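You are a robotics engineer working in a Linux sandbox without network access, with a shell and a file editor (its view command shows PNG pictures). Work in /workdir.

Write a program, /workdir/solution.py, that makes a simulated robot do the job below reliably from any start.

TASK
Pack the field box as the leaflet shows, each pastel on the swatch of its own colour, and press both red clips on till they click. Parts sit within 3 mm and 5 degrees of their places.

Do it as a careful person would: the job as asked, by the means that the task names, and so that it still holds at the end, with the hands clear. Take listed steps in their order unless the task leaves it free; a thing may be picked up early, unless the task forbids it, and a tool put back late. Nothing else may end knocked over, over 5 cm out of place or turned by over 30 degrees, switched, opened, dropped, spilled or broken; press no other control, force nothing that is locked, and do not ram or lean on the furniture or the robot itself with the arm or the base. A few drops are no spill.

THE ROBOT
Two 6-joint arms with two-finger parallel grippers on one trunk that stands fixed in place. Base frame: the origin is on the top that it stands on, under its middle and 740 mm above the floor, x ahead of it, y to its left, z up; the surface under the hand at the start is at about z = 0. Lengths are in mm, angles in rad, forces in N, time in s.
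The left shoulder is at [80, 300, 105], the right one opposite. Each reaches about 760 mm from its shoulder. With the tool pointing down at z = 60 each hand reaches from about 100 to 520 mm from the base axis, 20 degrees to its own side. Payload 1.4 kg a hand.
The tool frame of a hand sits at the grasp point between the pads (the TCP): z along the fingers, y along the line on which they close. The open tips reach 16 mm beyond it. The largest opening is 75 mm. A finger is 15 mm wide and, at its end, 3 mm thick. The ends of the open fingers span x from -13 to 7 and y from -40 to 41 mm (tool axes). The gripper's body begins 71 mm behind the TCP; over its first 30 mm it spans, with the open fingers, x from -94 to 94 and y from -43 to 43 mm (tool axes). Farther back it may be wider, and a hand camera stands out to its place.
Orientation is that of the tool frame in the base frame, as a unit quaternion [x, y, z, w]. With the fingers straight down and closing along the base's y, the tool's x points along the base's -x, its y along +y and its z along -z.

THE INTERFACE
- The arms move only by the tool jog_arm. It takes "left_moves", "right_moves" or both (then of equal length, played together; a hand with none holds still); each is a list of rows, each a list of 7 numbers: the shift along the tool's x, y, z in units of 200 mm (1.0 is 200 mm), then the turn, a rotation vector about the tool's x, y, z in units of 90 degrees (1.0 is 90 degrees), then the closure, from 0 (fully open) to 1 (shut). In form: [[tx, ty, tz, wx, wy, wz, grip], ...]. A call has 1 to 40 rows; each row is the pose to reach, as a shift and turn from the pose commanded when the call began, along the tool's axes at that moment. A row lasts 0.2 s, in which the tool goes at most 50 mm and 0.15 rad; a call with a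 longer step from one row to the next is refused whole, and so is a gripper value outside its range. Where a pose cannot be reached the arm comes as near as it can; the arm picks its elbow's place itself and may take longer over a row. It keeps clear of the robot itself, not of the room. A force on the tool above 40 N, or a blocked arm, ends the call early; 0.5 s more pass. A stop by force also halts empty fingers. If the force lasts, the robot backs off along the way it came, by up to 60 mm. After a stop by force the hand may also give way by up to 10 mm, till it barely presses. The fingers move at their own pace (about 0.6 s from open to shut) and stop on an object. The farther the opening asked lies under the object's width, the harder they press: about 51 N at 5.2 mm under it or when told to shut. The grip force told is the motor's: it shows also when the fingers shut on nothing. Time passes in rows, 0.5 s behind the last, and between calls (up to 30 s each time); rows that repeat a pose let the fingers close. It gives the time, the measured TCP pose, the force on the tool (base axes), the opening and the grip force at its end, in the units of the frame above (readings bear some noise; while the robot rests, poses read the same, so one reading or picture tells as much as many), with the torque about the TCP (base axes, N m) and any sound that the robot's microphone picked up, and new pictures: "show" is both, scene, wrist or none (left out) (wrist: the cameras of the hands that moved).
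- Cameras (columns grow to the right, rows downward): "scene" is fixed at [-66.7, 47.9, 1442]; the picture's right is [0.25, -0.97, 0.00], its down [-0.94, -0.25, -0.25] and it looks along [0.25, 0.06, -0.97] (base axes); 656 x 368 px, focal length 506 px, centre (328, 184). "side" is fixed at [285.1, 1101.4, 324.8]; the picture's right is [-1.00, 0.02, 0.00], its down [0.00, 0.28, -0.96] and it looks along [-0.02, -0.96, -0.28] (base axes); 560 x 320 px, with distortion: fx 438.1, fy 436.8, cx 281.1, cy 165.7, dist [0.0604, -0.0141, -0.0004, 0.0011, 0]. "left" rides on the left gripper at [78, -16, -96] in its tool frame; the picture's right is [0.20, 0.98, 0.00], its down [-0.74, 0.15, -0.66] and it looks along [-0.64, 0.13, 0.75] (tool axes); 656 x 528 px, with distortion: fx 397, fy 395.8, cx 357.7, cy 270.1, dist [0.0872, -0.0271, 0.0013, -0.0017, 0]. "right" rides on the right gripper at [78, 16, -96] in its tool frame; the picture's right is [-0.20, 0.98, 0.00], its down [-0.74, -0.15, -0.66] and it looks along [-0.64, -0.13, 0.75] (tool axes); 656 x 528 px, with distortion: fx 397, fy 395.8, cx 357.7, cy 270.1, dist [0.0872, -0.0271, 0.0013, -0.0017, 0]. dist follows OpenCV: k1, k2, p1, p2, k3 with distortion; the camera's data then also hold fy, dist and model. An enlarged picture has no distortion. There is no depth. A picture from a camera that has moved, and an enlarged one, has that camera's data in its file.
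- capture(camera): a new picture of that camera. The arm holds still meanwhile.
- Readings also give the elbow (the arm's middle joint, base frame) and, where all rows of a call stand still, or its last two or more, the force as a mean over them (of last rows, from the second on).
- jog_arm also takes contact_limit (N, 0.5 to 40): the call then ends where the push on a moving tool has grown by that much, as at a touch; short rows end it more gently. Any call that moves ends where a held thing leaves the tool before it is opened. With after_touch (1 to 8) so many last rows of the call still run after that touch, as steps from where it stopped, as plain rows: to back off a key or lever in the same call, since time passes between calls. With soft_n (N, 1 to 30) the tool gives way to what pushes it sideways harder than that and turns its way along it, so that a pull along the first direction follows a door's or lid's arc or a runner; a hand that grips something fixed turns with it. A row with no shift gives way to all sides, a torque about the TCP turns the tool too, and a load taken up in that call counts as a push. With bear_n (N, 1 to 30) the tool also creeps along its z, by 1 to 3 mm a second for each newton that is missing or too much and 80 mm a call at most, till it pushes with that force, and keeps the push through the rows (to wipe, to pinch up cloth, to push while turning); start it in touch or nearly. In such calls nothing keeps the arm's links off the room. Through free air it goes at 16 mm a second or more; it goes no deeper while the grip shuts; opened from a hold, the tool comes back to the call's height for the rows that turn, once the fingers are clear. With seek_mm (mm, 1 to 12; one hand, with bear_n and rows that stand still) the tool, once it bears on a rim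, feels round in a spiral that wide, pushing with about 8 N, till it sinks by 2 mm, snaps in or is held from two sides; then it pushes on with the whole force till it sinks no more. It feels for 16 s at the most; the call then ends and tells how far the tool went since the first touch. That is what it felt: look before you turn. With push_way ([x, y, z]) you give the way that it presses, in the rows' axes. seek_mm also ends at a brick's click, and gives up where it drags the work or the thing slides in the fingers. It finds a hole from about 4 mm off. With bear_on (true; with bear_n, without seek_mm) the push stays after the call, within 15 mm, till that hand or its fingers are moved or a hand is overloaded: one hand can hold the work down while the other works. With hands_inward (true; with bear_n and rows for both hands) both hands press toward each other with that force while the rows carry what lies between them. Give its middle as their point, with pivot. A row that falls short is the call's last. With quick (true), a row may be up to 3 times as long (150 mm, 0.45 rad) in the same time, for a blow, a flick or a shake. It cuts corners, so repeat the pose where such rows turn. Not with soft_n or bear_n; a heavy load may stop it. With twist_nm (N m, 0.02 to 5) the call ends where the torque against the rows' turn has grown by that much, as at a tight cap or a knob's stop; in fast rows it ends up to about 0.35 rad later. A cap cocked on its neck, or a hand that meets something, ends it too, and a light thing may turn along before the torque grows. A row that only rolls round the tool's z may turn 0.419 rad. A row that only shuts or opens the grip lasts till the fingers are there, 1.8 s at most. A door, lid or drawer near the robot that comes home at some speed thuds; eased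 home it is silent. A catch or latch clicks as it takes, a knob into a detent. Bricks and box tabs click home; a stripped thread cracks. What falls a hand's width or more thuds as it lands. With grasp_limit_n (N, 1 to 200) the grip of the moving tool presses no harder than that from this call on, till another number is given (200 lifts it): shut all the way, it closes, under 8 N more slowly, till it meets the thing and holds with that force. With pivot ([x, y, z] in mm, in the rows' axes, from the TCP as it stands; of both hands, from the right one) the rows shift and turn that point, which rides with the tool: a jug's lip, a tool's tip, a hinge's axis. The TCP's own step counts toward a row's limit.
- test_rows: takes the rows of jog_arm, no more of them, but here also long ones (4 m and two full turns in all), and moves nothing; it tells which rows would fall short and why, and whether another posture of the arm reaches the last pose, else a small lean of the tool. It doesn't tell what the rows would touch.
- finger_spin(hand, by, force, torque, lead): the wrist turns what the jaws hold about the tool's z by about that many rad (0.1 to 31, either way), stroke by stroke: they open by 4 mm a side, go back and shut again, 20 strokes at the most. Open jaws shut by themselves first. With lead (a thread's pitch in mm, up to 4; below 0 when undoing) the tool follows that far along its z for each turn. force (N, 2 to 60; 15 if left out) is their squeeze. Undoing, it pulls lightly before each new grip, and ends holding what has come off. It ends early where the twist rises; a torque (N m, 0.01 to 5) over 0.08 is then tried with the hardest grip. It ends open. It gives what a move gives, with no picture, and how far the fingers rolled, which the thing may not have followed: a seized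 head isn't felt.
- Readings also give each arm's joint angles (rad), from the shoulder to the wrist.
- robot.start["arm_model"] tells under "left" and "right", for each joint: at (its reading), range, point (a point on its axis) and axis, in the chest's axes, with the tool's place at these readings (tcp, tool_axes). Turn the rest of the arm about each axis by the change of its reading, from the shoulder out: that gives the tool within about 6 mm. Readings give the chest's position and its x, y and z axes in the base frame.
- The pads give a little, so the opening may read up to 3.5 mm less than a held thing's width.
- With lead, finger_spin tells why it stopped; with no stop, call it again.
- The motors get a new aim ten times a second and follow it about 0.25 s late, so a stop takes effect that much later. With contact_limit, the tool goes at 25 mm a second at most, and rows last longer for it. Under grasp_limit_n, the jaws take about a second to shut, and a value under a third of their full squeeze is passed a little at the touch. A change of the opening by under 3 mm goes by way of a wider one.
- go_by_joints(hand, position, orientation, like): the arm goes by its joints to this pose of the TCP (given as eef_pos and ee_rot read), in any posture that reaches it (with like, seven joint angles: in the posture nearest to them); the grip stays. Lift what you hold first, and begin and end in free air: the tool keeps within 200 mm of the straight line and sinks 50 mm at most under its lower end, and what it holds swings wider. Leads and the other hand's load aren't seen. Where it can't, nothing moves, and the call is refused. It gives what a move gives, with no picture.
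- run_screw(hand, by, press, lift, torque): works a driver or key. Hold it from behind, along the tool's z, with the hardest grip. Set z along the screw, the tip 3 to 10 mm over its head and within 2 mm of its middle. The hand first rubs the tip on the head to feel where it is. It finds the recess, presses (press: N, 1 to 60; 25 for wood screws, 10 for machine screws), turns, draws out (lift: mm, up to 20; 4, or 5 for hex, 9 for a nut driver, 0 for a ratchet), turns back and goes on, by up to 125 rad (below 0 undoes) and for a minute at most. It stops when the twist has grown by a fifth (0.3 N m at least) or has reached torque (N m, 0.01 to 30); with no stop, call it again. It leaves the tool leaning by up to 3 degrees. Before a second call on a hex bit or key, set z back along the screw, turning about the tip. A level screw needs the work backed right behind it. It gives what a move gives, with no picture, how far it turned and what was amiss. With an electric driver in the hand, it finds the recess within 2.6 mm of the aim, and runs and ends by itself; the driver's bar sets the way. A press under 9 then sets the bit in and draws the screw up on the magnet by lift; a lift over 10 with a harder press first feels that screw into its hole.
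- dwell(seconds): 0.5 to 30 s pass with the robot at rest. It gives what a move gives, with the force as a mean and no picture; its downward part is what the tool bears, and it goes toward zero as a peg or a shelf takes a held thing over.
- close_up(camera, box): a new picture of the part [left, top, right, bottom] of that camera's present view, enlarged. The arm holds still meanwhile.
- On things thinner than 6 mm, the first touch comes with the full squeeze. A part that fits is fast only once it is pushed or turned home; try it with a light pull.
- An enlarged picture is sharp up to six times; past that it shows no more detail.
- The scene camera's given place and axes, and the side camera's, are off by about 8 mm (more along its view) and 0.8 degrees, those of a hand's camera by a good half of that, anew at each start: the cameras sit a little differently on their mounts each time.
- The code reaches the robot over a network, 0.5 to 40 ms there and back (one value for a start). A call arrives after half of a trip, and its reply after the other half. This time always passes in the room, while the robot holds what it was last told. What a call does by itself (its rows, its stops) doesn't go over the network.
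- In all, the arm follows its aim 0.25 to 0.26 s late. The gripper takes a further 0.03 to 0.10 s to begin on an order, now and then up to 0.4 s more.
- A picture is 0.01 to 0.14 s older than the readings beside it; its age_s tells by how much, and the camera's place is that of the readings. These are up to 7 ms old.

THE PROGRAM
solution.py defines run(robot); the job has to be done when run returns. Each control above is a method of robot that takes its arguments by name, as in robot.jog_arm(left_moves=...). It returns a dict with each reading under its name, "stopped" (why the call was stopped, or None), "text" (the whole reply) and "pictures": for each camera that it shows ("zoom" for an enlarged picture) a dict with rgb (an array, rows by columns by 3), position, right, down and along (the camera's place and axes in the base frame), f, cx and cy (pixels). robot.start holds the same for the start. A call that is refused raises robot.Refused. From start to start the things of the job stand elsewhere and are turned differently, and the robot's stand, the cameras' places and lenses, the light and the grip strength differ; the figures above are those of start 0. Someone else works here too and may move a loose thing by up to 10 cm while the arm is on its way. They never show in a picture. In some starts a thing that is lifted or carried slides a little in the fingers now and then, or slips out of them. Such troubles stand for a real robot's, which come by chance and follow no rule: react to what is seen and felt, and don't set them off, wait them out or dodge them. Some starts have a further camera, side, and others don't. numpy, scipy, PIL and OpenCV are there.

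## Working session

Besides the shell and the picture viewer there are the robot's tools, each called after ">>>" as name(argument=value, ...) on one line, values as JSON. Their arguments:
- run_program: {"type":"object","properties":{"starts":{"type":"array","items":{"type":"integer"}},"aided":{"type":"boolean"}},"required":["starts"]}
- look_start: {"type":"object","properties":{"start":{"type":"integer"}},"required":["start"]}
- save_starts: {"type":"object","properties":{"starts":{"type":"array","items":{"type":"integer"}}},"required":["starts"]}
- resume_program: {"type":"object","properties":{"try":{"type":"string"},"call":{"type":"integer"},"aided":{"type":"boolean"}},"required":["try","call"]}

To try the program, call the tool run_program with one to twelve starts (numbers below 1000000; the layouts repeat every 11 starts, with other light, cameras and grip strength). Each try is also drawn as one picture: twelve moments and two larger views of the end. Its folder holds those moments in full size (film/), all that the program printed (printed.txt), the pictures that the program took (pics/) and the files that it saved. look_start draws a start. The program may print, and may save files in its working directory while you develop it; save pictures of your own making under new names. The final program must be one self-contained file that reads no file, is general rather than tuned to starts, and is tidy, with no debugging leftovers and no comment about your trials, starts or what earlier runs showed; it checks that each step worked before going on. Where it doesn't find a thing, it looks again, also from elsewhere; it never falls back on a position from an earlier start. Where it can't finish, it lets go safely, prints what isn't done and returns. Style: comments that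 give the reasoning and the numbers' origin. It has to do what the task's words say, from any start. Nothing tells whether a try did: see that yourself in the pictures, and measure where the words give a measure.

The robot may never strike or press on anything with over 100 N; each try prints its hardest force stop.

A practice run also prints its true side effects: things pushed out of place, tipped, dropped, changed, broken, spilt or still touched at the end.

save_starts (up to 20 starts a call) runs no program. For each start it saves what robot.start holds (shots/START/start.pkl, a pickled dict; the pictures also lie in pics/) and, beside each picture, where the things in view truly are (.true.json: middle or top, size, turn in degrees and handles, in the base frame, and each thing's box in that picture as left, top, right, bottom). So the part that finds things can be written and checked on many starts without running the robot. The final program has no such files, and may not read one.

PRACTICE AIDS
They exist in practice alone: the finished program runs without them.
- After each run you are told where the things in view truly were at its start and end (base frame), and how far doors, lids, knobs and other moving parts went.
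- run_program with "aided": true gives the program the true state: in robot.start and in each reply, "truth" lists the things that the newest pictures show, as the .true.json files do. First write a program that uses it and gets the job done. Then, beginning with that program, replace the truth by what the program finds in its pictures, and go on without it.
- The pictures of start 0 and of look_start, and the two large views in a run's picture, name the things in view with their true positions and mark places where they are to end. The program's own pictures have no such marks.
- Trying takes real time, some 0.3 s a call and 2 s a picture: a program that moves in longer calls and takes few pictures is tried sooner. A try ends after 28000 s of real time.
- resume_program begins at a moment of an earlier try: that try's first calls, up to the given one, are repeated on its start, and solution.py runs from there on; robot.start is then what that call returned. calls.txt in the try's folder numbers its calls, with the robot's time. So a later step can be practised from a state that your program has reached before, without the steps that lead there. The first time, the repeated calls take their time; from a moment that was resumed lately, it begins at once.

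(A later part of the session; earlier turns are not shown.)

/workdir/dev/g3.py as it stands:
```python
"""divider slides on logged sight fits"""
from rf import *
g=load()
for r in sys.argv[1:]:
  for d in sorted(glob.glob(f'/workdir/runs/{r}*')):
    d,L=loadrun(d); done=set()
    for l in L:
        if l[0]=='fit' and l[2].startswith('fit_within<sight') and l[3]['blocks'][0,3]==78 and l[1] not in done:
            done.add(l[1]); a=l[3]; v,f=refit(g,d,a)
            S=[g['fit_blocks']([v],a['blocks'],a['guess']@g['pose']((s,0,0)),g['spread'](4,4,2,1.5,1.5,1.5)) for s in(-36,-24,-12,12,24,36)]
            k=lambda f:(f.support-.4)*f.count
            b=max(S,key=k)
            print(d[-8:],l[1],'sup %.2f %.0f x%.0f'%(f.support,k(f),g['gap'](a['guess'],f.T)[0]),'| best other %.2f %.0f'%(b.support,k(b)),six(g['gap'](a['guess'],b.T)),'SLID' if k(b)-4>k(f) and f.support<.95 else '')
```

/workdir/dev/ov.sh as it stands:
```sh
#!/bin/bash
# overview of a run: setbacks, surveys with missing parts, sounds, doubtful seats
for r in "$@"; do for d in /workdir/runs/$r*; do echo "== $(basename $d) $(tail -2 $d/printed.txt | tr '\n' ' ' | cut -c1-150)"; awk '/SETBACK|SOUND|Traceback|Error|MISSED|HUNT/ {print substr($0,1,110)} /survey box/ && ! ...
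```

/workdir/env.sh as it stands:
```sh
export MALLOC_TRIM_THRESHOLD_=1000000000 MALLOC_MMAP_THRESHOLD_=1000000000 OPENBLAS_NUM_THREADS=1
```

>>> run_program(starts=[130,140,141,142,143,144,146,147,148,149,150,189])

```text
start 130: the program ran to its end; ended at 1094 s after 437 calls; force stops 0; side effects: none; picture: runs/049_start130/film.png
truly, at the start (base frame, mm): field box middle [297.0, 200.0, 28.0], turned -90.0 degrees; chunky pastel middle [393.0, -10.0, 17.0], turned 156.0 degrees; chunky pastel middle [485.0, 157.0, 17.0], turned -164.0 degrees; chunky pastel middle [145.0, 190.0, 9.0], turned -58.0 degrees; chunky pastel middle [126.0, -85.0, 9.0], turned 172.0 degrees; chunky pastel middle [521.0, -156.0, 14.0], turned 166.0 degrees; chunky pastel middle [450.0, -38.0, 17.0], turned 92.0 degrees; chunky pastel middle [307.0, -35.0, 17.0], turned 9.0 degrees; chunky pastel middle [563.0, -89.0, 9.0], turned -37.0 degrees; chunky pastel middle [105.0, 73.0, 9.0], turned 75.0 degrees; chunky pastel middle [450.0, -198.0, 17.0], turned -113.0 degrees; chunky pastel middle [479.0, 59.0, 17.0], turned -58.0 degrees; chunky pastel middle [166.0, -28.0, 9.0], turned 144.0 degrees; foam-lined cover middle [189.0, 494.0, 21.0], turned -56.0 degrees; foam-lined cover middle [355.0, 450.0, 22.0], turned 0.0 degrees; foam-lined cover middle [463.0, 450.0, 22.0], turned 0.0 degrees
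truly, at the end (base frame, mm): field box middle [297.0, 200.0, 28.0], turned -90.0 degrees; chunky pastel middle [346.0, 291.0, 29.0], turned -91.0 degrees; chunky pastel middle [314.0, 292.0, 29.0], turned -90.0 degrees; chunky pastel middle [280.0, 292.0, 29.0], turned -90.0 degrees; chunky pastel middle [248.0, 291.0, 29.0], turned 90.0 degrees; chunky pastel middle [346.0, 200.0, 29.0], turned -90.0 degrees; chunky pastel middle [314.0, 199.0, 29.0], turned 89.0 degrees; chunky pastel middle [281.0, 201.0, 29.0], turned 90.0 degrees; chunky pastel middle [247.0, 199.0, 29.0], turned -90.0 degrees; chunky pastel middle [314.0, 108.0, 29.0], turned 90.0 degrees; chunky pastel middle [279.0, 107.0, 29.0], turned -90.0 degrees; chunky pastel middle [247.0, 107.0, 29.0], turned 90.0 degrees; foam-lined cover middle [296.0, 292.0, 51.0], turned 90.0 degrees; foam-lined cover middle [296.0, 201.0, 51.0], turned 90.0 degrees; foam-lined cover middle [297.0, 108.0, 51.0], turned -91.0 degrees; divider middle [296.0, 246.0, 32.0], turned -90.0 degrees
Setback: the blue pastel is not where it was
All is packed, and both clips have clicked.
calls 437 real 2166 cpu 77

start 140: the program ran to its end; ended at 1205 s after 468 calls; force stops 0; side effects: none; picture: runs/049_start140/film.png
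truly, at the start (base frame, mm): field box middle [297.0, 200.0, 28.0], turned -90.0 degrees; chunky pastel middle [413.0, -194.0, 17.0], turned 87.0 degrees; chunky pastel middle [595.0, -106.0, 9.0], turned -109.0 degrees; chunky pastel middle [219.0, -25.0, 17.0], turned -166.0 degrees; chunky pastel middle [471.0, -92.0, 17.0], turned 148.0 degrees; chunky pastel middle [166.0, -121.0, 9.0], turned 15.0 degrees; chunky pastel middle [366.0, -3.0, 17.0], turned -58.0 degrees; chunky pastel middle [459.0, -6.0, 17.0], turned -7.0 degrees; chunky pastel middle [35.0, -149.0, 9.0], turned 170.0 degrees; chunky pastel middle [464.0, -148.0, 17.0], turned -22.0 degrees; chunky pastel middle [302.0, -93.0, 17.0], turned -5.0 degrees; chunky pastel middle [140.0, 216.0, 9.0], turned -38.0 degrees; chunky pastel middle [74.0, 75.0, 9.0], turned 168.0 degrees; foam-lined cover middle [228.0, 585.0, 22.0], turned 159.0 degrees; foam-lined cover middle [355.0, 450.0, 22.0], turned 0.0 degrees; foam-lined cover middle [463.0, 450.0, 22.0], turned 0.0 degrees
truly, at the end (base frame, mm): field box middle [297.0, 200.0, 28.0], turned -90.0 degrees; chunky pastel middle [346.0, 292.0, 29.0], turned 90.0 degrees; chunky pastel middle [313.0, 291.0, 29.0], turned -91.0 degrees; chunky pastel middle [280.0, 292.0, 29.0], turned -89.0 degrees; chunky pastel middle [346.0, 200.0, 29.0], turned -89.0 degrees; chunky pastel middle [313.0, 199.0, 29.0], turned -91.0 degrees; chunky pastel middle [281.0, 199.0, 29.0], turned -90.0 degrees; chunky pastel middle [246.0, 199.0, 29.0], turned 90.0 degrees; chunky pastel middle [347.0, 109.0, 29.0], turned 90.0 degrees; chunky pastel middle [314.0, 108.0, 29.0], turned -90.0 degrees; chunky pastel middle [280.0, 107.0, 29.0], turned -90.0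 degrees; chunky pastel middle [247.0, 109.0, 29.0], turned 89.0 degrees; foam-lined cover middle [296.0, 200.0, 51.0], turned -91.0 degrees; foam-lined cover middle [296.0, 292.0, 51.0], turned 90.0 degrees; foam-lined cover middle [297.0, 109.0, 51.0], turned -90.0 degrees; divider middle [296.0, 246.0, 32.0], turned -90.0 degrees
Setback: the left arm was stopped: stopped in row 9 (left hand): the held thing left the tool; the commanded pose is now the measured one
All is packed, and both clips have clicked.
calls 468 real 2299 cpu 89

start 141: the program ran to its end; ended at 1010 s after 390 calls; force stops 0; side effects: none; picture: runs/049_start141/film.png
truly, at the start (base frame, mm): field box middle [297.0, 200.0, 28.0], turned -90.0 degrees; chunky pastel middle [393.0, -10.0, 17.0], turned 156.0 degrees; chunky pastel middle [485.0, 157.0, 17.0], turned -164.0 degrees; chunky pastel middle [145.0, 190.0, 9.0], turned -58.0 degrees; chunky pastel middle [126.0, -85.0, 9.0], turned 172.0 degrees; chunky pastel middle [521.0, -156.0, 14.0], turned 166.0 degrees; chunky pastel middle [450.0, -38.0, 17.0], turned 92.0 degrees; chunky pastel middle [307.0, -35.0, 17.0], turned 9.0 degrees; chunky pastel middle [563.0, -89.0, 9.0], turned -37.0 degrees; chunky pastel middle [105.0, 73.0, 9.0], turned 75.0 degrees; chunky pastel middle [450.0, -198.0, 17.0], turned -113.0 degrees; chunky pastel middle [479.0, 59.0, 17.0], turned -58.0 degrees; chunky pastel middle [166.0, -28.0, 9.0], turned 144.0 degrees; foam-lined cover middle [189.0, 494.0, 21.0], turned -56.0 degrees; foam-lined cover middle [355.0, 450.0, 22.0], turned 0.0 degrees; foam-lined cover middle [463.0, 450.0, 22.0], turned 0.0 degrees
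truly, at the end (base frame, mm): field box middle [297.0, 200.0, 28.0], turned -90.0 degrees; chunky pastel middle [313.0, 292.0, 29.0], turned -91.0 degrees; chunky pastel middle [247.0, 291.0, 29.0], turned 90.0 degrees; chunky pastel middle [314.0, 199.0, 29.0], turned 92.0 degrees; chunky pastel middle [280.0, 201.0, 29.0], turned 89.0 degrees; chunky pastel middle [246.0, 199.0, 29.0], turned 90.0 degrees; chunky pastel middle [347.0, 107.0, 29.0], turned 89.0 degrees; chunky pastel middle [314.0, 107.0, 29.0], turned -90.0 degrees; chunky pastel middle [279.0, 107.0, 29.0], turned -90.0 degrees; chunky pastel middle [247.0, 108.0, 29.0], turned 89.0 degrees; foam-lined cover middle [297.0, 292.0, 51.0], turned 90.0 degrees; foam-lined cover middle [296.0, 200.0, 51.0], turned 90.0 degrees; foam-lined cover middle [297.0, 108.0, 51.0], turned -90.0 degrees; divider middle [296.0, 246.0, 32.0], turned -90.0 degrees; divider middle [297.0, 154.0, 32.0], turned 90.0 degrees; spring clip middle [297.0, 154.0, 49.0], turned -90.0 degrees
All is packed, and both clips have clicked.
calls 390 real 2025 cpu 70

start 142: the program ran to its end; ended at 1010 s after 393 calls; force stops 0; side effects: none; picture: runs/049_start142/film.png
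truly, at the start (base frame, mm): field box middle [297.0, 200.0, 28.0], turned -90.0 degrees; chunky pastel middle [494.0, 220.0, 17.0], turned -172.0 degrees; chunky pastel middle [454.0, -55.0, 17.0], turned -43.0 degrees; chunky pastel middle [485.0, 151.0, 17.0], turned -133.0 degrees; chunky pastel middle [477.0, 57.0, 17.0], turned -131.0 degrees; chunky pastel middle [227.0, -7.0, 17.0], turned 85.0 degrees; chunky pastel middle [381.0, -88.0, 17.0], turned 41.0 degrees; chunky pastel middle [467.0, -168.0, 17.0], turned -170.0 degrees; chunky pastel middle [108.0, 2.0, 9.0], turned 85.0 degrees; chunky pastel middle [136.0, 102.0, 9.0], turned 64.0 degrees; chunky pastel middle [346.0, -29.0, 17.0], turned 13.0 degrees; chunky pastel middle [138.0, -64.0, 9.0], turned 23.0 degrees; chunky pastel middle [177.0, -126.0, 13.0], turned -139.0 degrees; foam-lined cover middle [172.0, 488.0, 20.0], turned 90.0 degrees; foam-lined cover middle [355.0, 450.0, 22.0], turned 0.0 degrees; foam-lined cover middle [463.0, 450.0, 22.0], turned 0.0 degrees
truly, at the end (base frame, mm): field box middle [297.0, 200.0, 28.0], turned -90.0 degrees; chunky pastel middle [347.0, 291.0, 29.0], turned -90.0 degrees; chunky pastel middle [313.0, 291.0, 29.0], turned -91.0 degrees; chunky pastel middle [281.0, 291.0, 29.0], turned -90.0 degrees; chunky pastel middle [247.0, 291.0, 29.0], turned -90.0 degrees; chunky pastel middle [346.0, 199.0, 29.0], turned 90.0 degrees; chunky pastel middle [248.0, 199.0, 29.0], turned 90.0 degrees; chunky pastel middle [346.0, 107.0, 29.0], turned 89.0 degrees; chunky pastel middle [281.0, 109.0, 29.0], turned 89.0 degrees; chunky pastel middle [248.0, 107.0, 29.0], turned 90.0 degrees; foam-lined cover middle [297.0, 292.0, 51.0], turned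 89.0 degrees; foam-lined cover middle [296.0, 200.0, 51.0], turned 90.0 degrees; foam-lined cover middle [297.0, 108.0, 51.0], turned -90.0 degrees; divider middle [297.0, 246.0, 32.0], turned -90.0 degrees; divider middle [296.0, 154.0, 32.0], turned 90.0 degrees; spring clip middle [297.0, 246.0, 49.0], turned -90.0 degrees
All is packed, and both clips have clicked.
calls 393 real 2213 cpu 72

start 143: the program ran to its end; ended at 1035 s after 407 calls; force stops 0; side effects: none; picture: runs/049_start143/film.png
truly, at the start (base frame, mm): field box middle [297.0, 200.0, 28.0], turned -90.0 degrees; chunky pastel middle [101.0, 142.0, 9.0], turned -115.0 degrees; chunky pastel middle [529.0, -118.0, 13.0], turned -141.0 degrees; chunky pastel middle [68.0, -122.0, 9.0], turned -10.0 degrees; chunky pastel middle [438.0, -190.0, 17.0], turned 169.0 degrees; chunky pastel middle [343.0, 14.0, 17.0], turned 66.0 degrees; chunky pastel middle [348.0, -70.0, 17.0], turned 179.0 degrees; chunky pastel middle [462.0, -120.0, 17.0], turned -45.0 degrees; chunky pastel middle [260.0, -95.0, 17.0], turned 122.0 degrees; chunky pastel middle [454.0, -13.0, 17.0], turned -41.0 degrees; chunky pastel middle [133.0, 61.0, 9.0], turned 129.0 degrees; chunky pastel middle [491.0, 101.0, 17.0], turned -64.0 degrees; chunky pastel middle [153.0, -61.0, 9.0], turned -86.0 degrees; foam-lined cover middle [183.0, 495.0, 21.0], turned -44.0 degrees; foam-lined cover middle [355.0, 450.0, 22.0], turned 0.0 degrees; foam-lined cover middle [463.0, 450.0, 22.0], turned 0.0 degrees
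truly, at the end (base frame, mm): field box middle [297.0, 200.0, 28.0], turned -90.0 degrees; chunky pastel middle [347.0, 291.0, 29.0], turned -91.0 degrees; chunky pastel middle [314.0, 291.0, 29.0], turned -90.0 degrees; chunky pastel middle [281.0, 291.0, 29.0], turned -90.0 degrees; chunky pastel middle [248.0, 292.0, 29.0], turned 89.0 degrees; chunky pastel middle [347.0, 199.0, 29.0], turned 90.0 degrees; chunky pastel middle [314.0, 199.0, 29.0], turned 89.0 degrees; chunky pastel middle [281.0, 199.0, 29.0], turned -91.0 degrees; chunky pastel middle [247.0, 199.0, 29.0], turned 89.0 degrees; chunky pastel middle [346.0, 107.0, 29.0], turned -91.0 degrees; chunky pastel middle [314.0, 107.0, 29.0], turned 88.0 degrees; chunky pastel middle [281.0, 107.0, 29.0], turned -90.0 degrees; chunky pastel middle [248.0, 107.0, 29.0], turned -91.0 degrees; foam-lined cover middle [296.0, 108.0, 51.0], turned -90.0 degrees; foam-lined cover middle [296.0, 201.0, 51.0], turned 90.0 degrees; foam-lined cover middle [296.0, 291.0, 51.0], turned 90.0 degrees
All is packed, and both clips have clicked.
calls 407 real 2096 cpu 74

start 144: the program ran to its end; ended at 1059 s after 413 calls; force stops 0; side effects: none; picture: runs/049_start144/film.png
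truly, at the start (base frame, mm): field box middle [297.0, 200.0, 28.0], turned -90.0 degrees; chunky pastel middle [116.0, 53.0, 9.0], turned 161.0 degrees; chunky pastel middle [655.0, -69.0, 9.0], turned -120.0 degrees; chunky pastel middle [313.0, -8.0, 17.0], turned -93.0 degrees; chunky pastel middle [494.0, 24.0, 17.0], turned 133.0 degrees; chunky pastel middle [475.0, 120.0, 17.0], turned 69.0 degrees; chunky pastel middle [369.0, 22.0, 17.0], turned -6.0 degrees; chunky pastel middle [168.0, -40.0, 9.0], turned -97.0 degrees; chunky pastel middle [177.0, 167.0, 9.0], turned 105.0 degrees; chunky pastel middle [266.0, -1.0, 17.0], turned 64.0 degrees; chunky pastel middle [239.0, -77.0, 17.0], turned -81.0 degrees; chunky pastel middle [576.0, -61.0, 9.0], turned -17.0 degrees; chunky pastel middle [194.0, -145.0, 16.0], turned -146.0 degrees; foam-lined cover middle [177.0, 455.0, 20.0], turned -131.0 degrees; foam-lined cover middle [355.0, 450.0, 22.0], turned 0.0 degrees; foam-lined cover middle [463.0, 450.0, 22.0], turned 0.0 degrees
truly, at the end (base frame, mm): field box middle [297.0, 200.0, 28.0], turned -90.0 degrees; chunky pastel middle [347.0, 291.0, 28.0], turned 90.0 degrees; chunky pastel middle [313.0, 291.0, 29.0], turned -91.0 degrees; chunky pastel middle [280.0, 291.0, 29.0], turned -90.0 degrees; chunky pastel middle [247.0, 291.0, 29.0], turned 90.0 degrees; chunky pastel middle [347.0, 199.0, 29.0], turned 89.0 degrees; chunky pastel middle [313.0, 199.0, 29.0], turned -90.0 degrees; chunky pastel middle [280.0, 199.0, 29.0], turned -91.0 degrees; chunky pastel middle [247.0, 199.0, 29.0], turned 90.0 degrees; chunky pastel middle [347.0, 107.0, 29.0], turned 90.0 degrees; chunky pastel middle [314.0, 107.0, 29.0], turned -91.0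 degrees; chunky pastel middle [281.0, 108.0, 29.0], turned 90.0 degrees; chunky pastel middle [248.0, 109.0, 29.0], turned 90.0 degrees; foam-lined cover middle [298.0, 201.0, 51.0], turned -90.0 degrees; foam-lined cover middle [298.0, 293.0, 51.0], turned 90.0 degrees; foam-lined cover middle [298.0, 108.0, 51.0], turned -90.0 degrees
Setback: the left arm was stopped: stopped in row 7 (left hand): the held thing left the tool; the commanded pose is now the measured one
Setback: the left arm was stopped: stopped in row 14 (left hand): the held thing left the tool; the commanded pose is now the measured one
All is packed, and both clips have clicked.
calls 413 real 2235 cpu 81

start 146: the program ran to its end; ended at 991 s after 390 calls; force stops 0; side effects: none; picture: runs/049_start146/film.png
truly, at the start (base frame, mm): field box middle [297.0, 200.0, 28.0], turned -90.0 degrees; chunky pastel middle [350.0, -90.0, 17.0], turned 35.0 degrees; chunky pastel middle [177.0, 10.0, 8.0], turned 88.0 degrees; chunky pastel middle [93.0, 147.0, 9.0], turned -78.0 degrees; chunky pastel middle [435.0, -156.0, 17.0], turned -3.0 degrees; chunky pastel middle [348.0, 19.0, 17.0], turned 150.0 degrees; chunky pastel middle [442.0, -100.0, 17.0], turned -100.0 degrees; chunky pastel middle [481.0, 84.0, 17.0], turned -148.0 degrees; chunky pastel middle [319.0, -142.0, 17.0], turned 1.0 degrees; chunky pastel middle [510.0, -28.0, 17.0], turned -96.0 degrees; chunky pastel middle [148.0, 163.0, 9.0], turned 77.0 degrees; chunky pastel middle [451.0, -8.0, 17.0], turned 94.0 degrees; chunky pastel middle [183.0, -86.0, 14.0], turned -154.0 degrees; foam-lined cover middle [176.0, 476.0, 20.0], turned 13.0 degrees; foam-lined cover middle [355.0, 450.0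, 22.0], turned 0.0 degrees; foam-lined cover middle [463.0, 450.0, 22.0], turned 0.0 degrees
truly, at the end (base frame, mm): field box middle [297.0, 200.0, 28.0], turned -90.0 degrees; chunky pastel middle [347.0, 291.0, 29.0], turned 90.0 degrees; chunky pastel middle [313.0, 292.0, 28.0], turned 89.0 degrees; chunky pastel middle [280.0, 293.0, 29.0], turned -90.0 degrees; chunky pastel middle [346.0, 199.0, 29.0], turned 89.0 degrees; chunky pastel middle [314.0, 200.0, 29.0], turned 90.0 degrees; chunky pastel middle [280.0, 199.0, 29.0], turned -90.0 degrees; chunky pastel middle [248.0, 201.0, 29.0], turned 90.0 degrees; chunky pastel middle [347.0, 108.0, 29.0], turned 89.0 degrees; chunky pastel middle [314.0, 108.0, 29.0], turned 90.0 degrees; chunky pastel middle [280.0, 107.0, 29.0], turned 91.0 degrees; chunky pastel middle [247.0, 107.0, 29.0], turned -89.0 degrees; foam-lined cover middle [297.0, 293.0, 51.0], turned 90.0 degrees; foam-lined cover middle [297.0, 201.0, 51.0], turned 90.0 degrees; foam-lined cover middle [296.0, 107.0, 51.0], turned -90.0 degrees; divider middle [296.0, 246.0, 32.0], turned 90.0 degrees
All is packed, and both clips have clicked.
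calls 390 real 1984 cpu 71

start 147: the program ran to its end; ended at 1057 s after 405 calls; force stops 0; side effects: none; picture: runs/049_start147/film.png
truly, at the start (base frame, mm): field box middle [297.0, 200.0, 28.0], turned -90.0 degrees; chunky pastel middle [240.0, -107.0, 17.0], turned -164.0 degrees; chunky pastel middle [409.0, 252.0, 17.0], turned -92.0 degrees; chunky pastel middle [114.0, 131.0, 9.0], turned -18.0 degrees; chunky pastel middle [150.0, -80.0, 9.0], turned -65.0 degrees; chunky pastel middle [332.0, -85.0, 17.0], turned -157.0 degrees; chunky pastel middle [603.0, -93.0, 9.0], turned 68.0 degrees; chunky pastel middle [457.0, -1.0, 17.0], turned -25.0 degrees; chunky pastel middle [69.0, -139.0, 9.0], turned -128.0 degrees; chunky pastel middle [248.0, 24.0, 17.0], turned -159.0 degrees; chunky pastel middle [87.0, 51.0, 9.0], turned 150.0 degrees; chunky pastel middle [491.0, 257.0, 17.0], turned 154.0 degrees; chunky pastel middle [450.0, -220.0, 13.0], turned -135.0 degrees; foam-lined cover middle [247.0, 450.0, 22.0], turned 0.0 degrees; foam-lined cover middle [355.0, 450.0, 22.0], turned 0.0 degrees; foam-lined cover middle [463.0, 450.0, 22.0], turned 0.0 degrees
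truly, at the end (base frame, mm): field box middle [297.0, 200.0, 28.0], turned -90.0 degrees; chunky pastel middle [346.0, 291.0, 29.0], turned -90.0 degrees; chunky pastel middle [281.0, 291.0, 29.0], turned -91.0 degrees; chunky pastel middle [248.0, 291.0, 29.0], turned -91.0 degrees; chunky pastel middle [346.0, 200.0, 29.0], turned 90.0 degrees; chunky pastel middle [314.0, 199.0, 29.0], turned 90.0 degrees; chunky pastel middle [280.0, 201.0, 29.0], turned -89.0 degrees; chunky pastel middle [346.0, 107.0, 29.0], turned -90.0 degrees; chunky pastel middle [313.0, 108.0, 29.0], turned 90.0 degrees; chunky pastel middle [280.0, 107.0, 29.0], turned 89.0 degrees; chunky pastel middle [248.0, 108.0, 29.0], turned -90.0 degrees; foam-lined cover middle [297.0, 201.0, 51.0], turned 90.0 degrees; foam-lined cover middle [298.0, 291.0, 51.0], turned 90.0 degrees; foam-lined cover middle [297.0, 108.0, 51.0], turned -90.0 degrees; divider middle [297.0, 246.0, 32.0], turned 90.0 degrees; divider middle [297.0, 154.0, 32.0], turned 90.0 degrees
All is packed, and both clips have clicked.
calls 405 real 2133 cpu 78

start 148: the program ran to its end; ended at 1385 s after 529 calls; force stops 0; side effects: none; picture: runs/049_start148/film.png
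truly, at the start (base frame, mm): field box middle [297.0, 200.0, 28.0], turned -90.0 degrees; chunky pastel middle [43.0, 119.0, 9.0], turned 89.0 degrees; chunky pastel middle [457.0, -8.0, 17.0], turned -90.0 degrees; chunky pastel middle [342.0, -90.0, 17.0], turned -48.0 degrees; chunky pastel middle [90.0, -114.0, 9.0], turned 127.0 degrees; chunky pastel middle [605.0, -55.0, 9.0], turned 9.0 degrees; chunky pastel middle [280.0, -31.0, 17.0], turned -51.0 degrees; chunky pastel middle [201.0, -13.0, 17.0], turned -24.0 degrees; chunky pastel middle [445.0, -178.0, 17.0], turned 52.0 degrees; chunky pastel middle [529.0, -101.0, 13.0], turned 176.0 degrees; chunky pastel middle [488.0, 72.0, 17.0], turned 76.0 degrees; chunky pastel middle [468.0, 148.0, 17.0], turned 96.0 degrees; chunky pastel middle [110.0, 154.0, 9.0], turned 129.0 degrees; foam-lined cover middle [162.0, 469.0, 20.0], turned -61.0 degrees; foam-lined cover middle [355.0, 450.0, 22.0], turned 0.0 degrees; foam-lined cover middle [463.0, 450.0, 22.0], turned 0.0 degrees
truly, at the end (base frame, mm): field box middle [297.0, 200.0, 28.0], turned -90.0 degrees; chunky pastel middle [346.0, 291.0, 29.0], turned 90.0 degrees; chunky pastel middle [313.0, 293.0, 29.0], turned 91.0 degrees; chunky pastel middle [281.0, 291.0, 29.0], turned -91.0 degrees; chunky pastel middle [248.0, 292.0, 29.0], turned 89.0 degrees; chunky pastel middle [347.0, 200.0, 29.0], turned 90.0 degrees; chunky pastel middle [314.0, 199.0, 29.0], turned -91.0 degrees; chunky pastel middle [280.0, 199.0, 29.0], turned -91.0 degrees; chunky pastel middle [248.0, 200.0, 29.0], turned -91.0 degrees; chunky pastel middle [347.0, 107.0, 29.0], turned -90.0 degrees; chunky pastel middle [314.0, 108.0, 29.0], turned -89.0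 degrees; chunky pastel middle [281.0, 107.0, 29.0], turned 89.0 degrees; chunky pastel middle [248.0, 109.0, 29.0], turned 90.0 degrees; foam-lined cover middle [297.0, 292.0, 51.0], turned 90.0 degrees; foam-lined cover middle [297.0, 201.0, 51.0], turned 90.0 degrees; foam-lined cover middle [297.0, 108.0, 51.0], turned -90.0 degrees
Setback: the teal pastel is not where it was
Setback: no grip on the green pastel serves to pack it
All is packed, and both clips have clicked.
calls 529 real 2764 cpu 105

start 149: the program ran to its end; ended at 1141 s after 436 calls; force stops 0; side effects: none; picture: runs/049_start149/film.png
truly, at the start (base frame, mm): field box middle [297.0, 200.0, 28.0], turned -90.0 degrees; chunky pastel middle [383.0, 10.0, 17.0], turned -139.0 degrees; chunky pastel middle [494.0, -4.0, 17.0], turned -84.0 degrees; chunky pastel middle [620.0, -113.0, 9.0], turned -81.0 degrees; chunky pastel middle [452.0, -198.0, 17.0], turned -108.0 degrees; chunky pastel middle [281.0, -14.0, 17.0], turned -109.0 degrees; chunky pastel middle [375.0, -100.0, 17.0], turned 78.0 degrees; chunky pastel middle [281.0, -114.0, 17.0], turned 54.0 degrees; chunky pastel middle [157.0, 106.0, 9.0], turned -122.0 degrees; chunky pastel middle [478.0, 77.0, 17.0], turned -133.0 degrees; chunky pastel middle [126.0, 2.0, 9.0], turned 27.0 degrees; chunky pastel middle [110.0, -128.0, 9.0], turned -143.0 degrees; chunky pastel middle [221.0, -9.0, 17.0], turned 26.0 degrees; foam-lined cover middle [190.0, 473.0, 21.0], turned -78.0 degrees; foam-lined cover middle [355.0, 450.0, 22.0], turned 0.0 degrees; foam-lined cover middle [463.0, 450.0, 22.0], turned 0.0 degrees
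truly, at the end (base frame, mm): field box middle [297.0, 200.0, 28.0], turned -90.0 degrees; chunky pastel middle [314.0, 292.0, 29.0], turned 90.0 degrees; chunky pastel middle [281.0, 292.0, 29.0], turned -91.0 degrees; chunky pastel middle [248.0, 292.0, 29.0], turned 89.0 degrees; chunky pastel middle [347.0, 199.0, 29.0], turned -91.0 degrees; chunky pastel middle [313.0, 199.0, 29.0], turned 90.0 degrees; chunky pastel middle [281.0, 199.0, 29.0], turned 89.0 degrees; chunky pastel middle [247.0, 199.0, 29.0], turned 90.0 degrees; chunky pastel middle [346.0, 108.0, 29.0], turned -90.0 degrees; chunky pastel middle [314.0, 107.0, 29.0], turned -91.0 degrees; chunky pastel middle [281.0, 108.0, 29.0], turned -90.0 degrees; chunky pastel middle [248.0, 109.0, 29.0], turned -90.0 degrees; foam-lined cover middle [297.0, 292.0, 51.0], turned 90.0 degrees; foam-lined cover middle [297.0, 200.0, 51.0], turned 90.0 degrees; foam-lined cover middle [298.0, 108.0, 51.0], turned -90.0 degrees; divider middle [297.0, 246.0, 32.0], turned 90.0 degrees
Setback: the left arm was stopped: stopped in row 8 (left hand): the held thing left the tool; the commanded pose is now the measured one
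All is packed, and both clips have clicked.
calls 436 real 2202 cpu 78

start 150: the program ran to its end; ended at 1049 s after 406 calls; force stops 0; side effects: none; picture: runs/049_start150/film.png
truly, at the start (base frame, mm): field box middle [297.0, 200.0, 28.0], turned -90.0 degrees; chunky pastel middle [291.0, -2.0, 17.0], turned -23.0 degrees; chunky pastel middle [477.0, 9.0, 17.0], turned -90.0 degrees; chunky pastel middle [495.0, 98.0, 17.0], turned 145.0 degrees; chunky pastel middle [110.0, 73.0, 9.0], turned -106.0 degrees; chunky pastel middle [572.0, -89.0, 9.0], turned 114.0 degrees; chunky pastel middle [401.0, -53.0, 17.0], turned 67.0 degrees; chunky pastel middle [318.0, -74.0, 17.0], turned -35.0 degrees; chunky pastel middle [484.0, 159.0, 17.0], turned -156.0 degrees; chunky pastel middle [244.0, -135.0, 17.0], turned -46.0 degrees; chunky pastel middle [95.0, -6.0, 9.0], turned -22.0 degrees; chunky pastel middle [488.0, -161.0, 17.0], turned -92.0 degrees; chunky pastel middle [118.0, 168.0, 9.0], turned -63.0 degrees; foam-lined cover middle [168.0, 454.0, 19.0], turned 14.0 degrees; foam-lined cover middle [355.0, 450.0, 22.0], turned 0.0 degrees; foam-lined cover middle [463.0, 450.0, 22.0], turned 0.0 degrees
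truly, at the end (base frame, mm): field box middle [297.0, 200.0, 28.0], turned -90.0 degrees; chunky pastel middle [347.0, 291.0, 29.0], turned -90.0 degrees; chunky pastel middle [314.0, 291.0, 29.0], turned -90.0 degrees; chunky pastel middle [280.0, 291.0, 29.0], turned 90.0 degrees; chunky pastel middle [248.0, 291.0, 29.0], turned -90.0 degrees; chunky pastel middle [346.0, 199.0, 29.0], turned 90.0 degrees; chunky pastel middle [313.0, 199.0, 29.0], turned 89.0 degrees; chunky pastel middle [280.0, 199.0, 29.0], turned -90.0 degrees; chunky pastel middle [247.0, 199.0, 29.0], turned 89.0 degrees; chunky pastel middle [346.0, 107.0, 29.0], turned -90.0 degrees; chunky pastel middle [313.0, 107.0, 29.0], turned -90.0 degrees; chunky pastel middle [281.0, 108.0, 29.0], turned 89.0 degrees; chunky pastel middle [248.0, 108.0, 29.0], turned -90.0 degrees; foam-lined cover middle [297.0, 201.0, 51.0], turned 91.0 degrees; foam-lined cover middle [296.0, 293.0, 51.0], turned 90.0 degrees; foam-lined cover middle [297.0, 107.0, 51.0], turned -90.0 degrees
All is packed, and both clips have clicked.
calls 406 real 2137 cpu 74

start 189: the program ran to its end; ended at 1240 s after 446 calls; force stops 0; side effects: none; picture: runs/049_start189/film.png
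truly, at the start (base frame, mm): field box middle [239.0, 104.0, 33.0], turned 176.0 degrees; chunky pastel middle [400.0, 111.0, 17.0], turned -94.0 degrees; chunky pastel middle [457.0, -8.0, 17.0], turned -90.0 degrees; chunky pastel middle [553.0, -50.0, 9.0], turned -180.0 degrees; chunky pastel middle [179.0, -132.0, 9.0], turned 79.0 degrees; chunky pastel middle [491.0, 199.0, 17.0], turned -57.0 degrees; chunky pastel middle [330.0, -9.0, 17.0], turned 80.0 degrees; chunky pastel middle [500.0, 36.0, 17.0], turned 105.0 degrees; chunky pastel middle [488.0, -176.0, 17.0], turned 143.0 degrees; chunky pastel middle [256.0, -13.0, 17.0], turned 48.0 degrees; chunky pastel middle [377.0, -72.0, 17.0], turned -169.0 degrees; chunky pastel middle [288.0, -95.0, 17.0], turned -67.0 degrees; chunky pastel middle [473.0, -102.0, 17.0], turned -150.0 degrees; foam-lined cover middle [332.0, 281.0, 22.0], turned 90.0 degrees; foam-lined cover middle [355.0, 450.0, 22.0], turned 0.0 degrees; foam-lined cover middle [463.0, 450.0, 22.0], turned 0.0 degrees
truly, at the end (base frame, mm): field box middle [235.0, 96.0, 27.0], turned 172.0 degrees; chunky pastel middle [324.0, 66.0, 28.0], turned 172.0 degrees; chunky pastel middle [333.0, 131.0, 28.0], turned 171.0 degrees; chunky pastel middle [227.0, 46.0, 27.0], turned -9.0 degrees; chunky pastel middle [233.0, 79.0, 27.0], turned 170.0 degrees; chunky pastel middle [237.0, 112.0, 27.0], turned -9.0 degrees; chunky pastel middle [242.0, 145.0, 27.0], turned -8.0 degrees; chunky pastel middle [136.0, 60.0, 26.0], turned 171.0 degrees; chunky pastel middle [142.0, 92.0, 26.0], turned 172.0 degrees; chunky pastel middle [147.0, 126.0, 26.0], turned 172.0 degrees; foam-lined cover middle [234.0, 95.0, 50.0], turned -8.0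 degrees; foam-lined cover middle [326.0, 82.0, 51.0], turned -9.0 degrees; foam-lined cover middle [144.0, 108.0, 48.0], turned -9.0 degrees; divider middle [280.0, 89.0, 31.0], turned -9.0 degrees; divider middle [189.0, 103.0, 29.0], turned -8.0 degrees; spring clip middle [280.0, 89.0, 48.0], turned -9.0 degrees
All is packed, and both clips have clicked.
calls 446 real 2457 cpu 109
```

```bash
cd /workdir/dev; . ../env.sh; cp -r ../src src_049; ./ov.sh 049 2>&1 | cut -c1-220 | head -80; python3 g3.py 049 | tail -30; for d in ../runs/049_*; do echo $d; grep COSTS $d/trace.txt | head -2 | cut -c1-200; done
```

```text
== 049_start130 All is packed, and both clips have clicked. calls 437 real 2166 cpu 77 
[168] SETBACK the blue pastel is not where it was
== 049_start140 All is packed, and both clips have clicked. calls 468 real 2299 cpu 89 
[51] SETBACK the left arm was stopped: stopped in row 9 (left hand): the held thing left the tool; the command
[232] SEATED purple pastel 2.0
[441] SOUND pop
== 049_start141 All is packed, and both clips have clicked. calls 390 real 2025 cpu 70 
[238] SEATED brown pastel 2.1
[350] SOUND pop
== 049_start142 All is packed, and both clips have clicked. calls 393 real 2213 cpu 72 
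[229] MISSED black pastel 1.1 7.7
[231] MISSED black pastel 1.6 8.8
[368] SOUND pop
== 049_start143 All is packed, and both clips have clicked. calls 407 real 2096 cpu 74 
== 049_start144 All is packed, and both clips have clicked. calls 413 real 2235 cpu 81 
[134] SETBACK the left arm was stopped: stopped in row 7 (left hand): the held thing left the tool; the comman
[249] SEATED brown pastel 2.1
[260] SETBACK the left arm was stopped: stopped in row 14 (left hand): the held thing left the tool; the comma
[371] SOUND pop
== 049_start146 All is packed, and both clips have clicked. calls 390 real 1984 cpu 71 
== 049_start147 All is packed, and both clips have clicked. calls 405 real 2133 cpu 78 
[255] SEATED brown pastel 2.1
== 049_start148 All is packed, and both clips have clicked. calls 529 real 2764 cpu 105 
[65] MISSED divider 2 4.5 11.1
[69] MISSED divider 2 4.0 23.4
[75] MISSED divider 2 4.9 19.5
[140] MISSED orange pastel 0.2 5.2
[143] MISSED orange pastel 1.6 5.8
[159] MISSED yellow pastel 2.2 8.8
[209] SETBACK the teal pastel is not where it was
[256] MISSED green pastel 0.7 7.0
[259] MISSED green pastel 4.5 11.1
[262] MISSED green pastel 1.6 8.4
[278] MISSED green pastel 0.8 7.0
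[281] MISSED green pastel 1.6 8.3
[284] MISSED green pastel 0.8 7.5
[290] SETBACK no grip on the green pastel serves to pack it
[308] MISSED green pastel 0.4 7.2
[310] MISSED green pastel 1.4 7.6
[314] MISSED green pastel 1.8 8.9
== 049_start149 All is packed, and both clips have clicked. calls 436 real 2202 cpu 78 
[126] SETBACK the left arm was stopped: stopped in row 8 (left hand): the held thing left the tool; the comman
[410] SOUND pop
== 049_start150 All is packed, and both clips have clicked. calls 406 real 2137 cpu 74 
[246] MISSED grey pastel 2.8 5.7
[248] MISSED grey pastel 3.8 6.0
[250] MISSED grey pastel 4.2 5.7
== 049_start189 All is packed, and both clips have clicked. calls 446 real 2457 cpu 109 
[36] survey box [236.1 101.5  13.5] 174.9 missing ['yellow pastel']
[268] MISSED green pastel 2.7 7.5
[337] MISSED white pastel 4.0 9.0
start146 46 sup 0.95 47 x-0 | best other 0.95 46 (0.4 0.1 -0.4 | 0.3 -0.9 -0.1) 
start146 60 sup 0.74 26 x1 | best other 0.94 40 (1.9 -0.4 -0.7 | 0.1 -1.0 0.4) SLID
start146 61 sup 0.79 31 x0 | best other 0.79 31 (0.7 -0.4 -0.4 | 0.4 -0.7 -0.3) 
start147 42 sup 0.99 65 x-2 | best other 0.98 56 (-5.5 0.8 2.6 | 0.1 -0.5 0.1) 
start147 43 sup 0.86 46 x0 | best other 0.84 45 (0.8 -0.2 -0.7 | 0.4 -0.2 -0.1) 
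start147 57 sup 0.87 47 x-0 | best other 0.87 41 (-11.9 0.7 2.0 | 0.2 0.5 0.5) 
start147 58 sup 0.58 20 x-1 | best other 0.66 29 (-5.1 -0.6 3.6 | 0.8 -0.1 0.8) SLID
start147 59 sup 0.66 28 x-2 | best other 0.59 19 (-9.1 -0.4 4.0 | 0.4 -1.8 -0.1) 
start148 39 sup 0.89 50 x1 | best other 0.89 50 (0.2 0.3 0.7 | -0.8 0.1 -0.0) 
start148 40 sup 0.96 54 x2 | best other 0.93 46 (12.0 -0.0 -0.8 | 0.2 -0.1 -0.1) 
start148 53 sup 0.91 41 x0 | best other 0.89 42 (1.0 0.6 0.0 | -0.0 -0.9 0.2) 
start148 54 sup 0.41 1 x-1 | best other 0.64 23 (-6.6 -2.1 3.8 | 0.4 -1.4 0.6) SLID
start148 55 sup 0.48 9 x-0 | best other 0.57 16 (-7.6 -0.2 3.1 | 0.2 -1.4 0.4) SLID
start148 56 sup 0.46 7 x-1 | best other 0.53 13 (-6.9 -0.7 2.6 | 0.1 -1.2 -0.1) SLID
start148 83 sup 0.65 38 x0 | best other 0.99 78 (33.4 1.7 1.0 | -0.3 0.6 -0.2) SLID
start148 85 sup 1.00 76 x1 | best other 0.89 66 (5.0 0.1 0.5 | 0.0 -0.1 0.2) 
start148 86 sup 0.96 78 x-0 | best other 0.81 53 (5.3 -0.5 -0.1 | 0.0 0.0 -0.2) 
start149 44 sup 1.00 56 x-1 | best other 0.99 47 (-12.0 0.7 0.2 | -0.0 0.2 0.1) 
start149 45 sup 0.95 51 x0 | best other 0.95 51 (1.1 0.4 -0.3 | 0.5 -0.2 -0.3) 
start149 59 sup 0.74 26 x-1 | best other 0.90 31 (-11.9 -0.6 1.6 | 0.3 0.6 0.6) SLID
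start149 60 sup 0.52 10 x3 | best other 0.71 26 (11.1 -0.6 -0.0 | -0.8 -0.4 -0.8) SLID
start149 61 sup 0.79 34 x0 | best other 0.81 37 (0.7 0.1 -0.0 | 0.1 -0.9 -0.3) 
start150 43 sup 0.81 35 x0 | best other 0.90 42 (1.1 0.7 -0.8 | -1.0 -1.9 -0.2) SLID
start150 44 sup 0.62 20 x-0 | best other 0.62 21 (1.0 -0.3 -0.5 | -0.6 -1.6 -0.2) 
start150 59 sup 0.99 48 x0 | best other 0.92 40 (-12.0 0.5 -0.1 | -0.1 0.1 -0.4) 
start150 60 sup 0.58 18 x-1 | best other 0.68 27 (0.5 -0.2 -0.2 | -0.2 -1.2 -0.2) SLID
start189 91 sup 0.96 43 x-2 | best other 0.88 39 (-0.8 0.1 0.2 | 0.3 -0.7 -0.1) 
start189 92 sup 0.70 29 x0 | best other 0.70 29 (1.2 0.5 -0.4 | -0.5 -1.4 -0.4) 
start189 105 sup 0.63 17 x-2 | best other 0.75 26 (-0.4 -1.6 -0.9 | -1.2 -1.8 0.2) SLID
start189 106 sup 0.62 21 x1 | best other 0.68 27 (1.6 0.3 -0.7 | -0.3 -1.4 -0.3) SLID
../runs/049_start130
[42] COSTS cove 2.2/14.2 cove 2.2/14.2 cove 2.7/14.2
[42] COSTS clip 4.1/14.5 clip 5.6/14.5
../runs/049_start140
[42] COSTS cove 2.3/13.0 cove 2.6/13.0 cove 2.8/13.0
[42] COSTS clip 3.5/13.9 clip 4.2/13.9
../runs/049_start141
[36] COSTS cove 2.7/11.9 cove 3.2/11.9 cove 3.4/11.9
[36] COSTS clip 3.5/14.2 clip 3.9/14.2
../runs/049_start142
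[41] COSTS cove 3.4/13.1 cove 3.5/13.1 cove 4.5/13.1
[41] COSTS clip 4.1/15.4 clip 5.8/15.4
../runs/049_start143
[43] COSTS cove 1.9/13.2 cove 2.7/13.2 cove 2.8/13.2
[43] COSTS clip 2.5/13.9 clip 3.8/13.9
../runs/049_start144
[36] COSTS cove 2.4/12.6 cove 3.3/12.6 cove 3.7/12.6
[36] COSTS clip 4.4/14.1 clip 5.1/14.1
../runs/049_start146
[41] COSTS cove 2.7/12.1 cove 3.7/12.1 cove 3.9/12.1
[41] COSTS clip 3.6/15.4 clip 4.0/15.4
../runs/049_start147
[38] COSTS cove 2.2/12.0 cove 2.4/12.0 cove 2.9/12.0
[38] COSTS clip 3.9/15.1 clip 4.0/15.1
../runs/049_start148
[36] COSTS cove 2.0/13.0 cove 3.0/13.0 cove 3.4/13.0
[36] COSTS clip 3.2/15.1 clip 4.1/15.1
../runs/049_start149
[40] COSTS cove 2.6/13.0 cove 2.7/13.0 cove 3.2/13.0
[40] COSTS clip 4.4/14.5 clip 5.2/14.5
../runs/049_start150
[40] COSTS cove 1.6/12.1 cove 1.7/12.1 cove 2.5/12.1
[40] COSTS clip 3.5/15.9 clip 6.0/15.9
../runs/049_start189
[36] COSTS cove 1.9/12.6 cove 2.9/12.6 cove 3.5/12.6
[36] COSTS clip 3.9/15.1 clip 4.1/15.1
```

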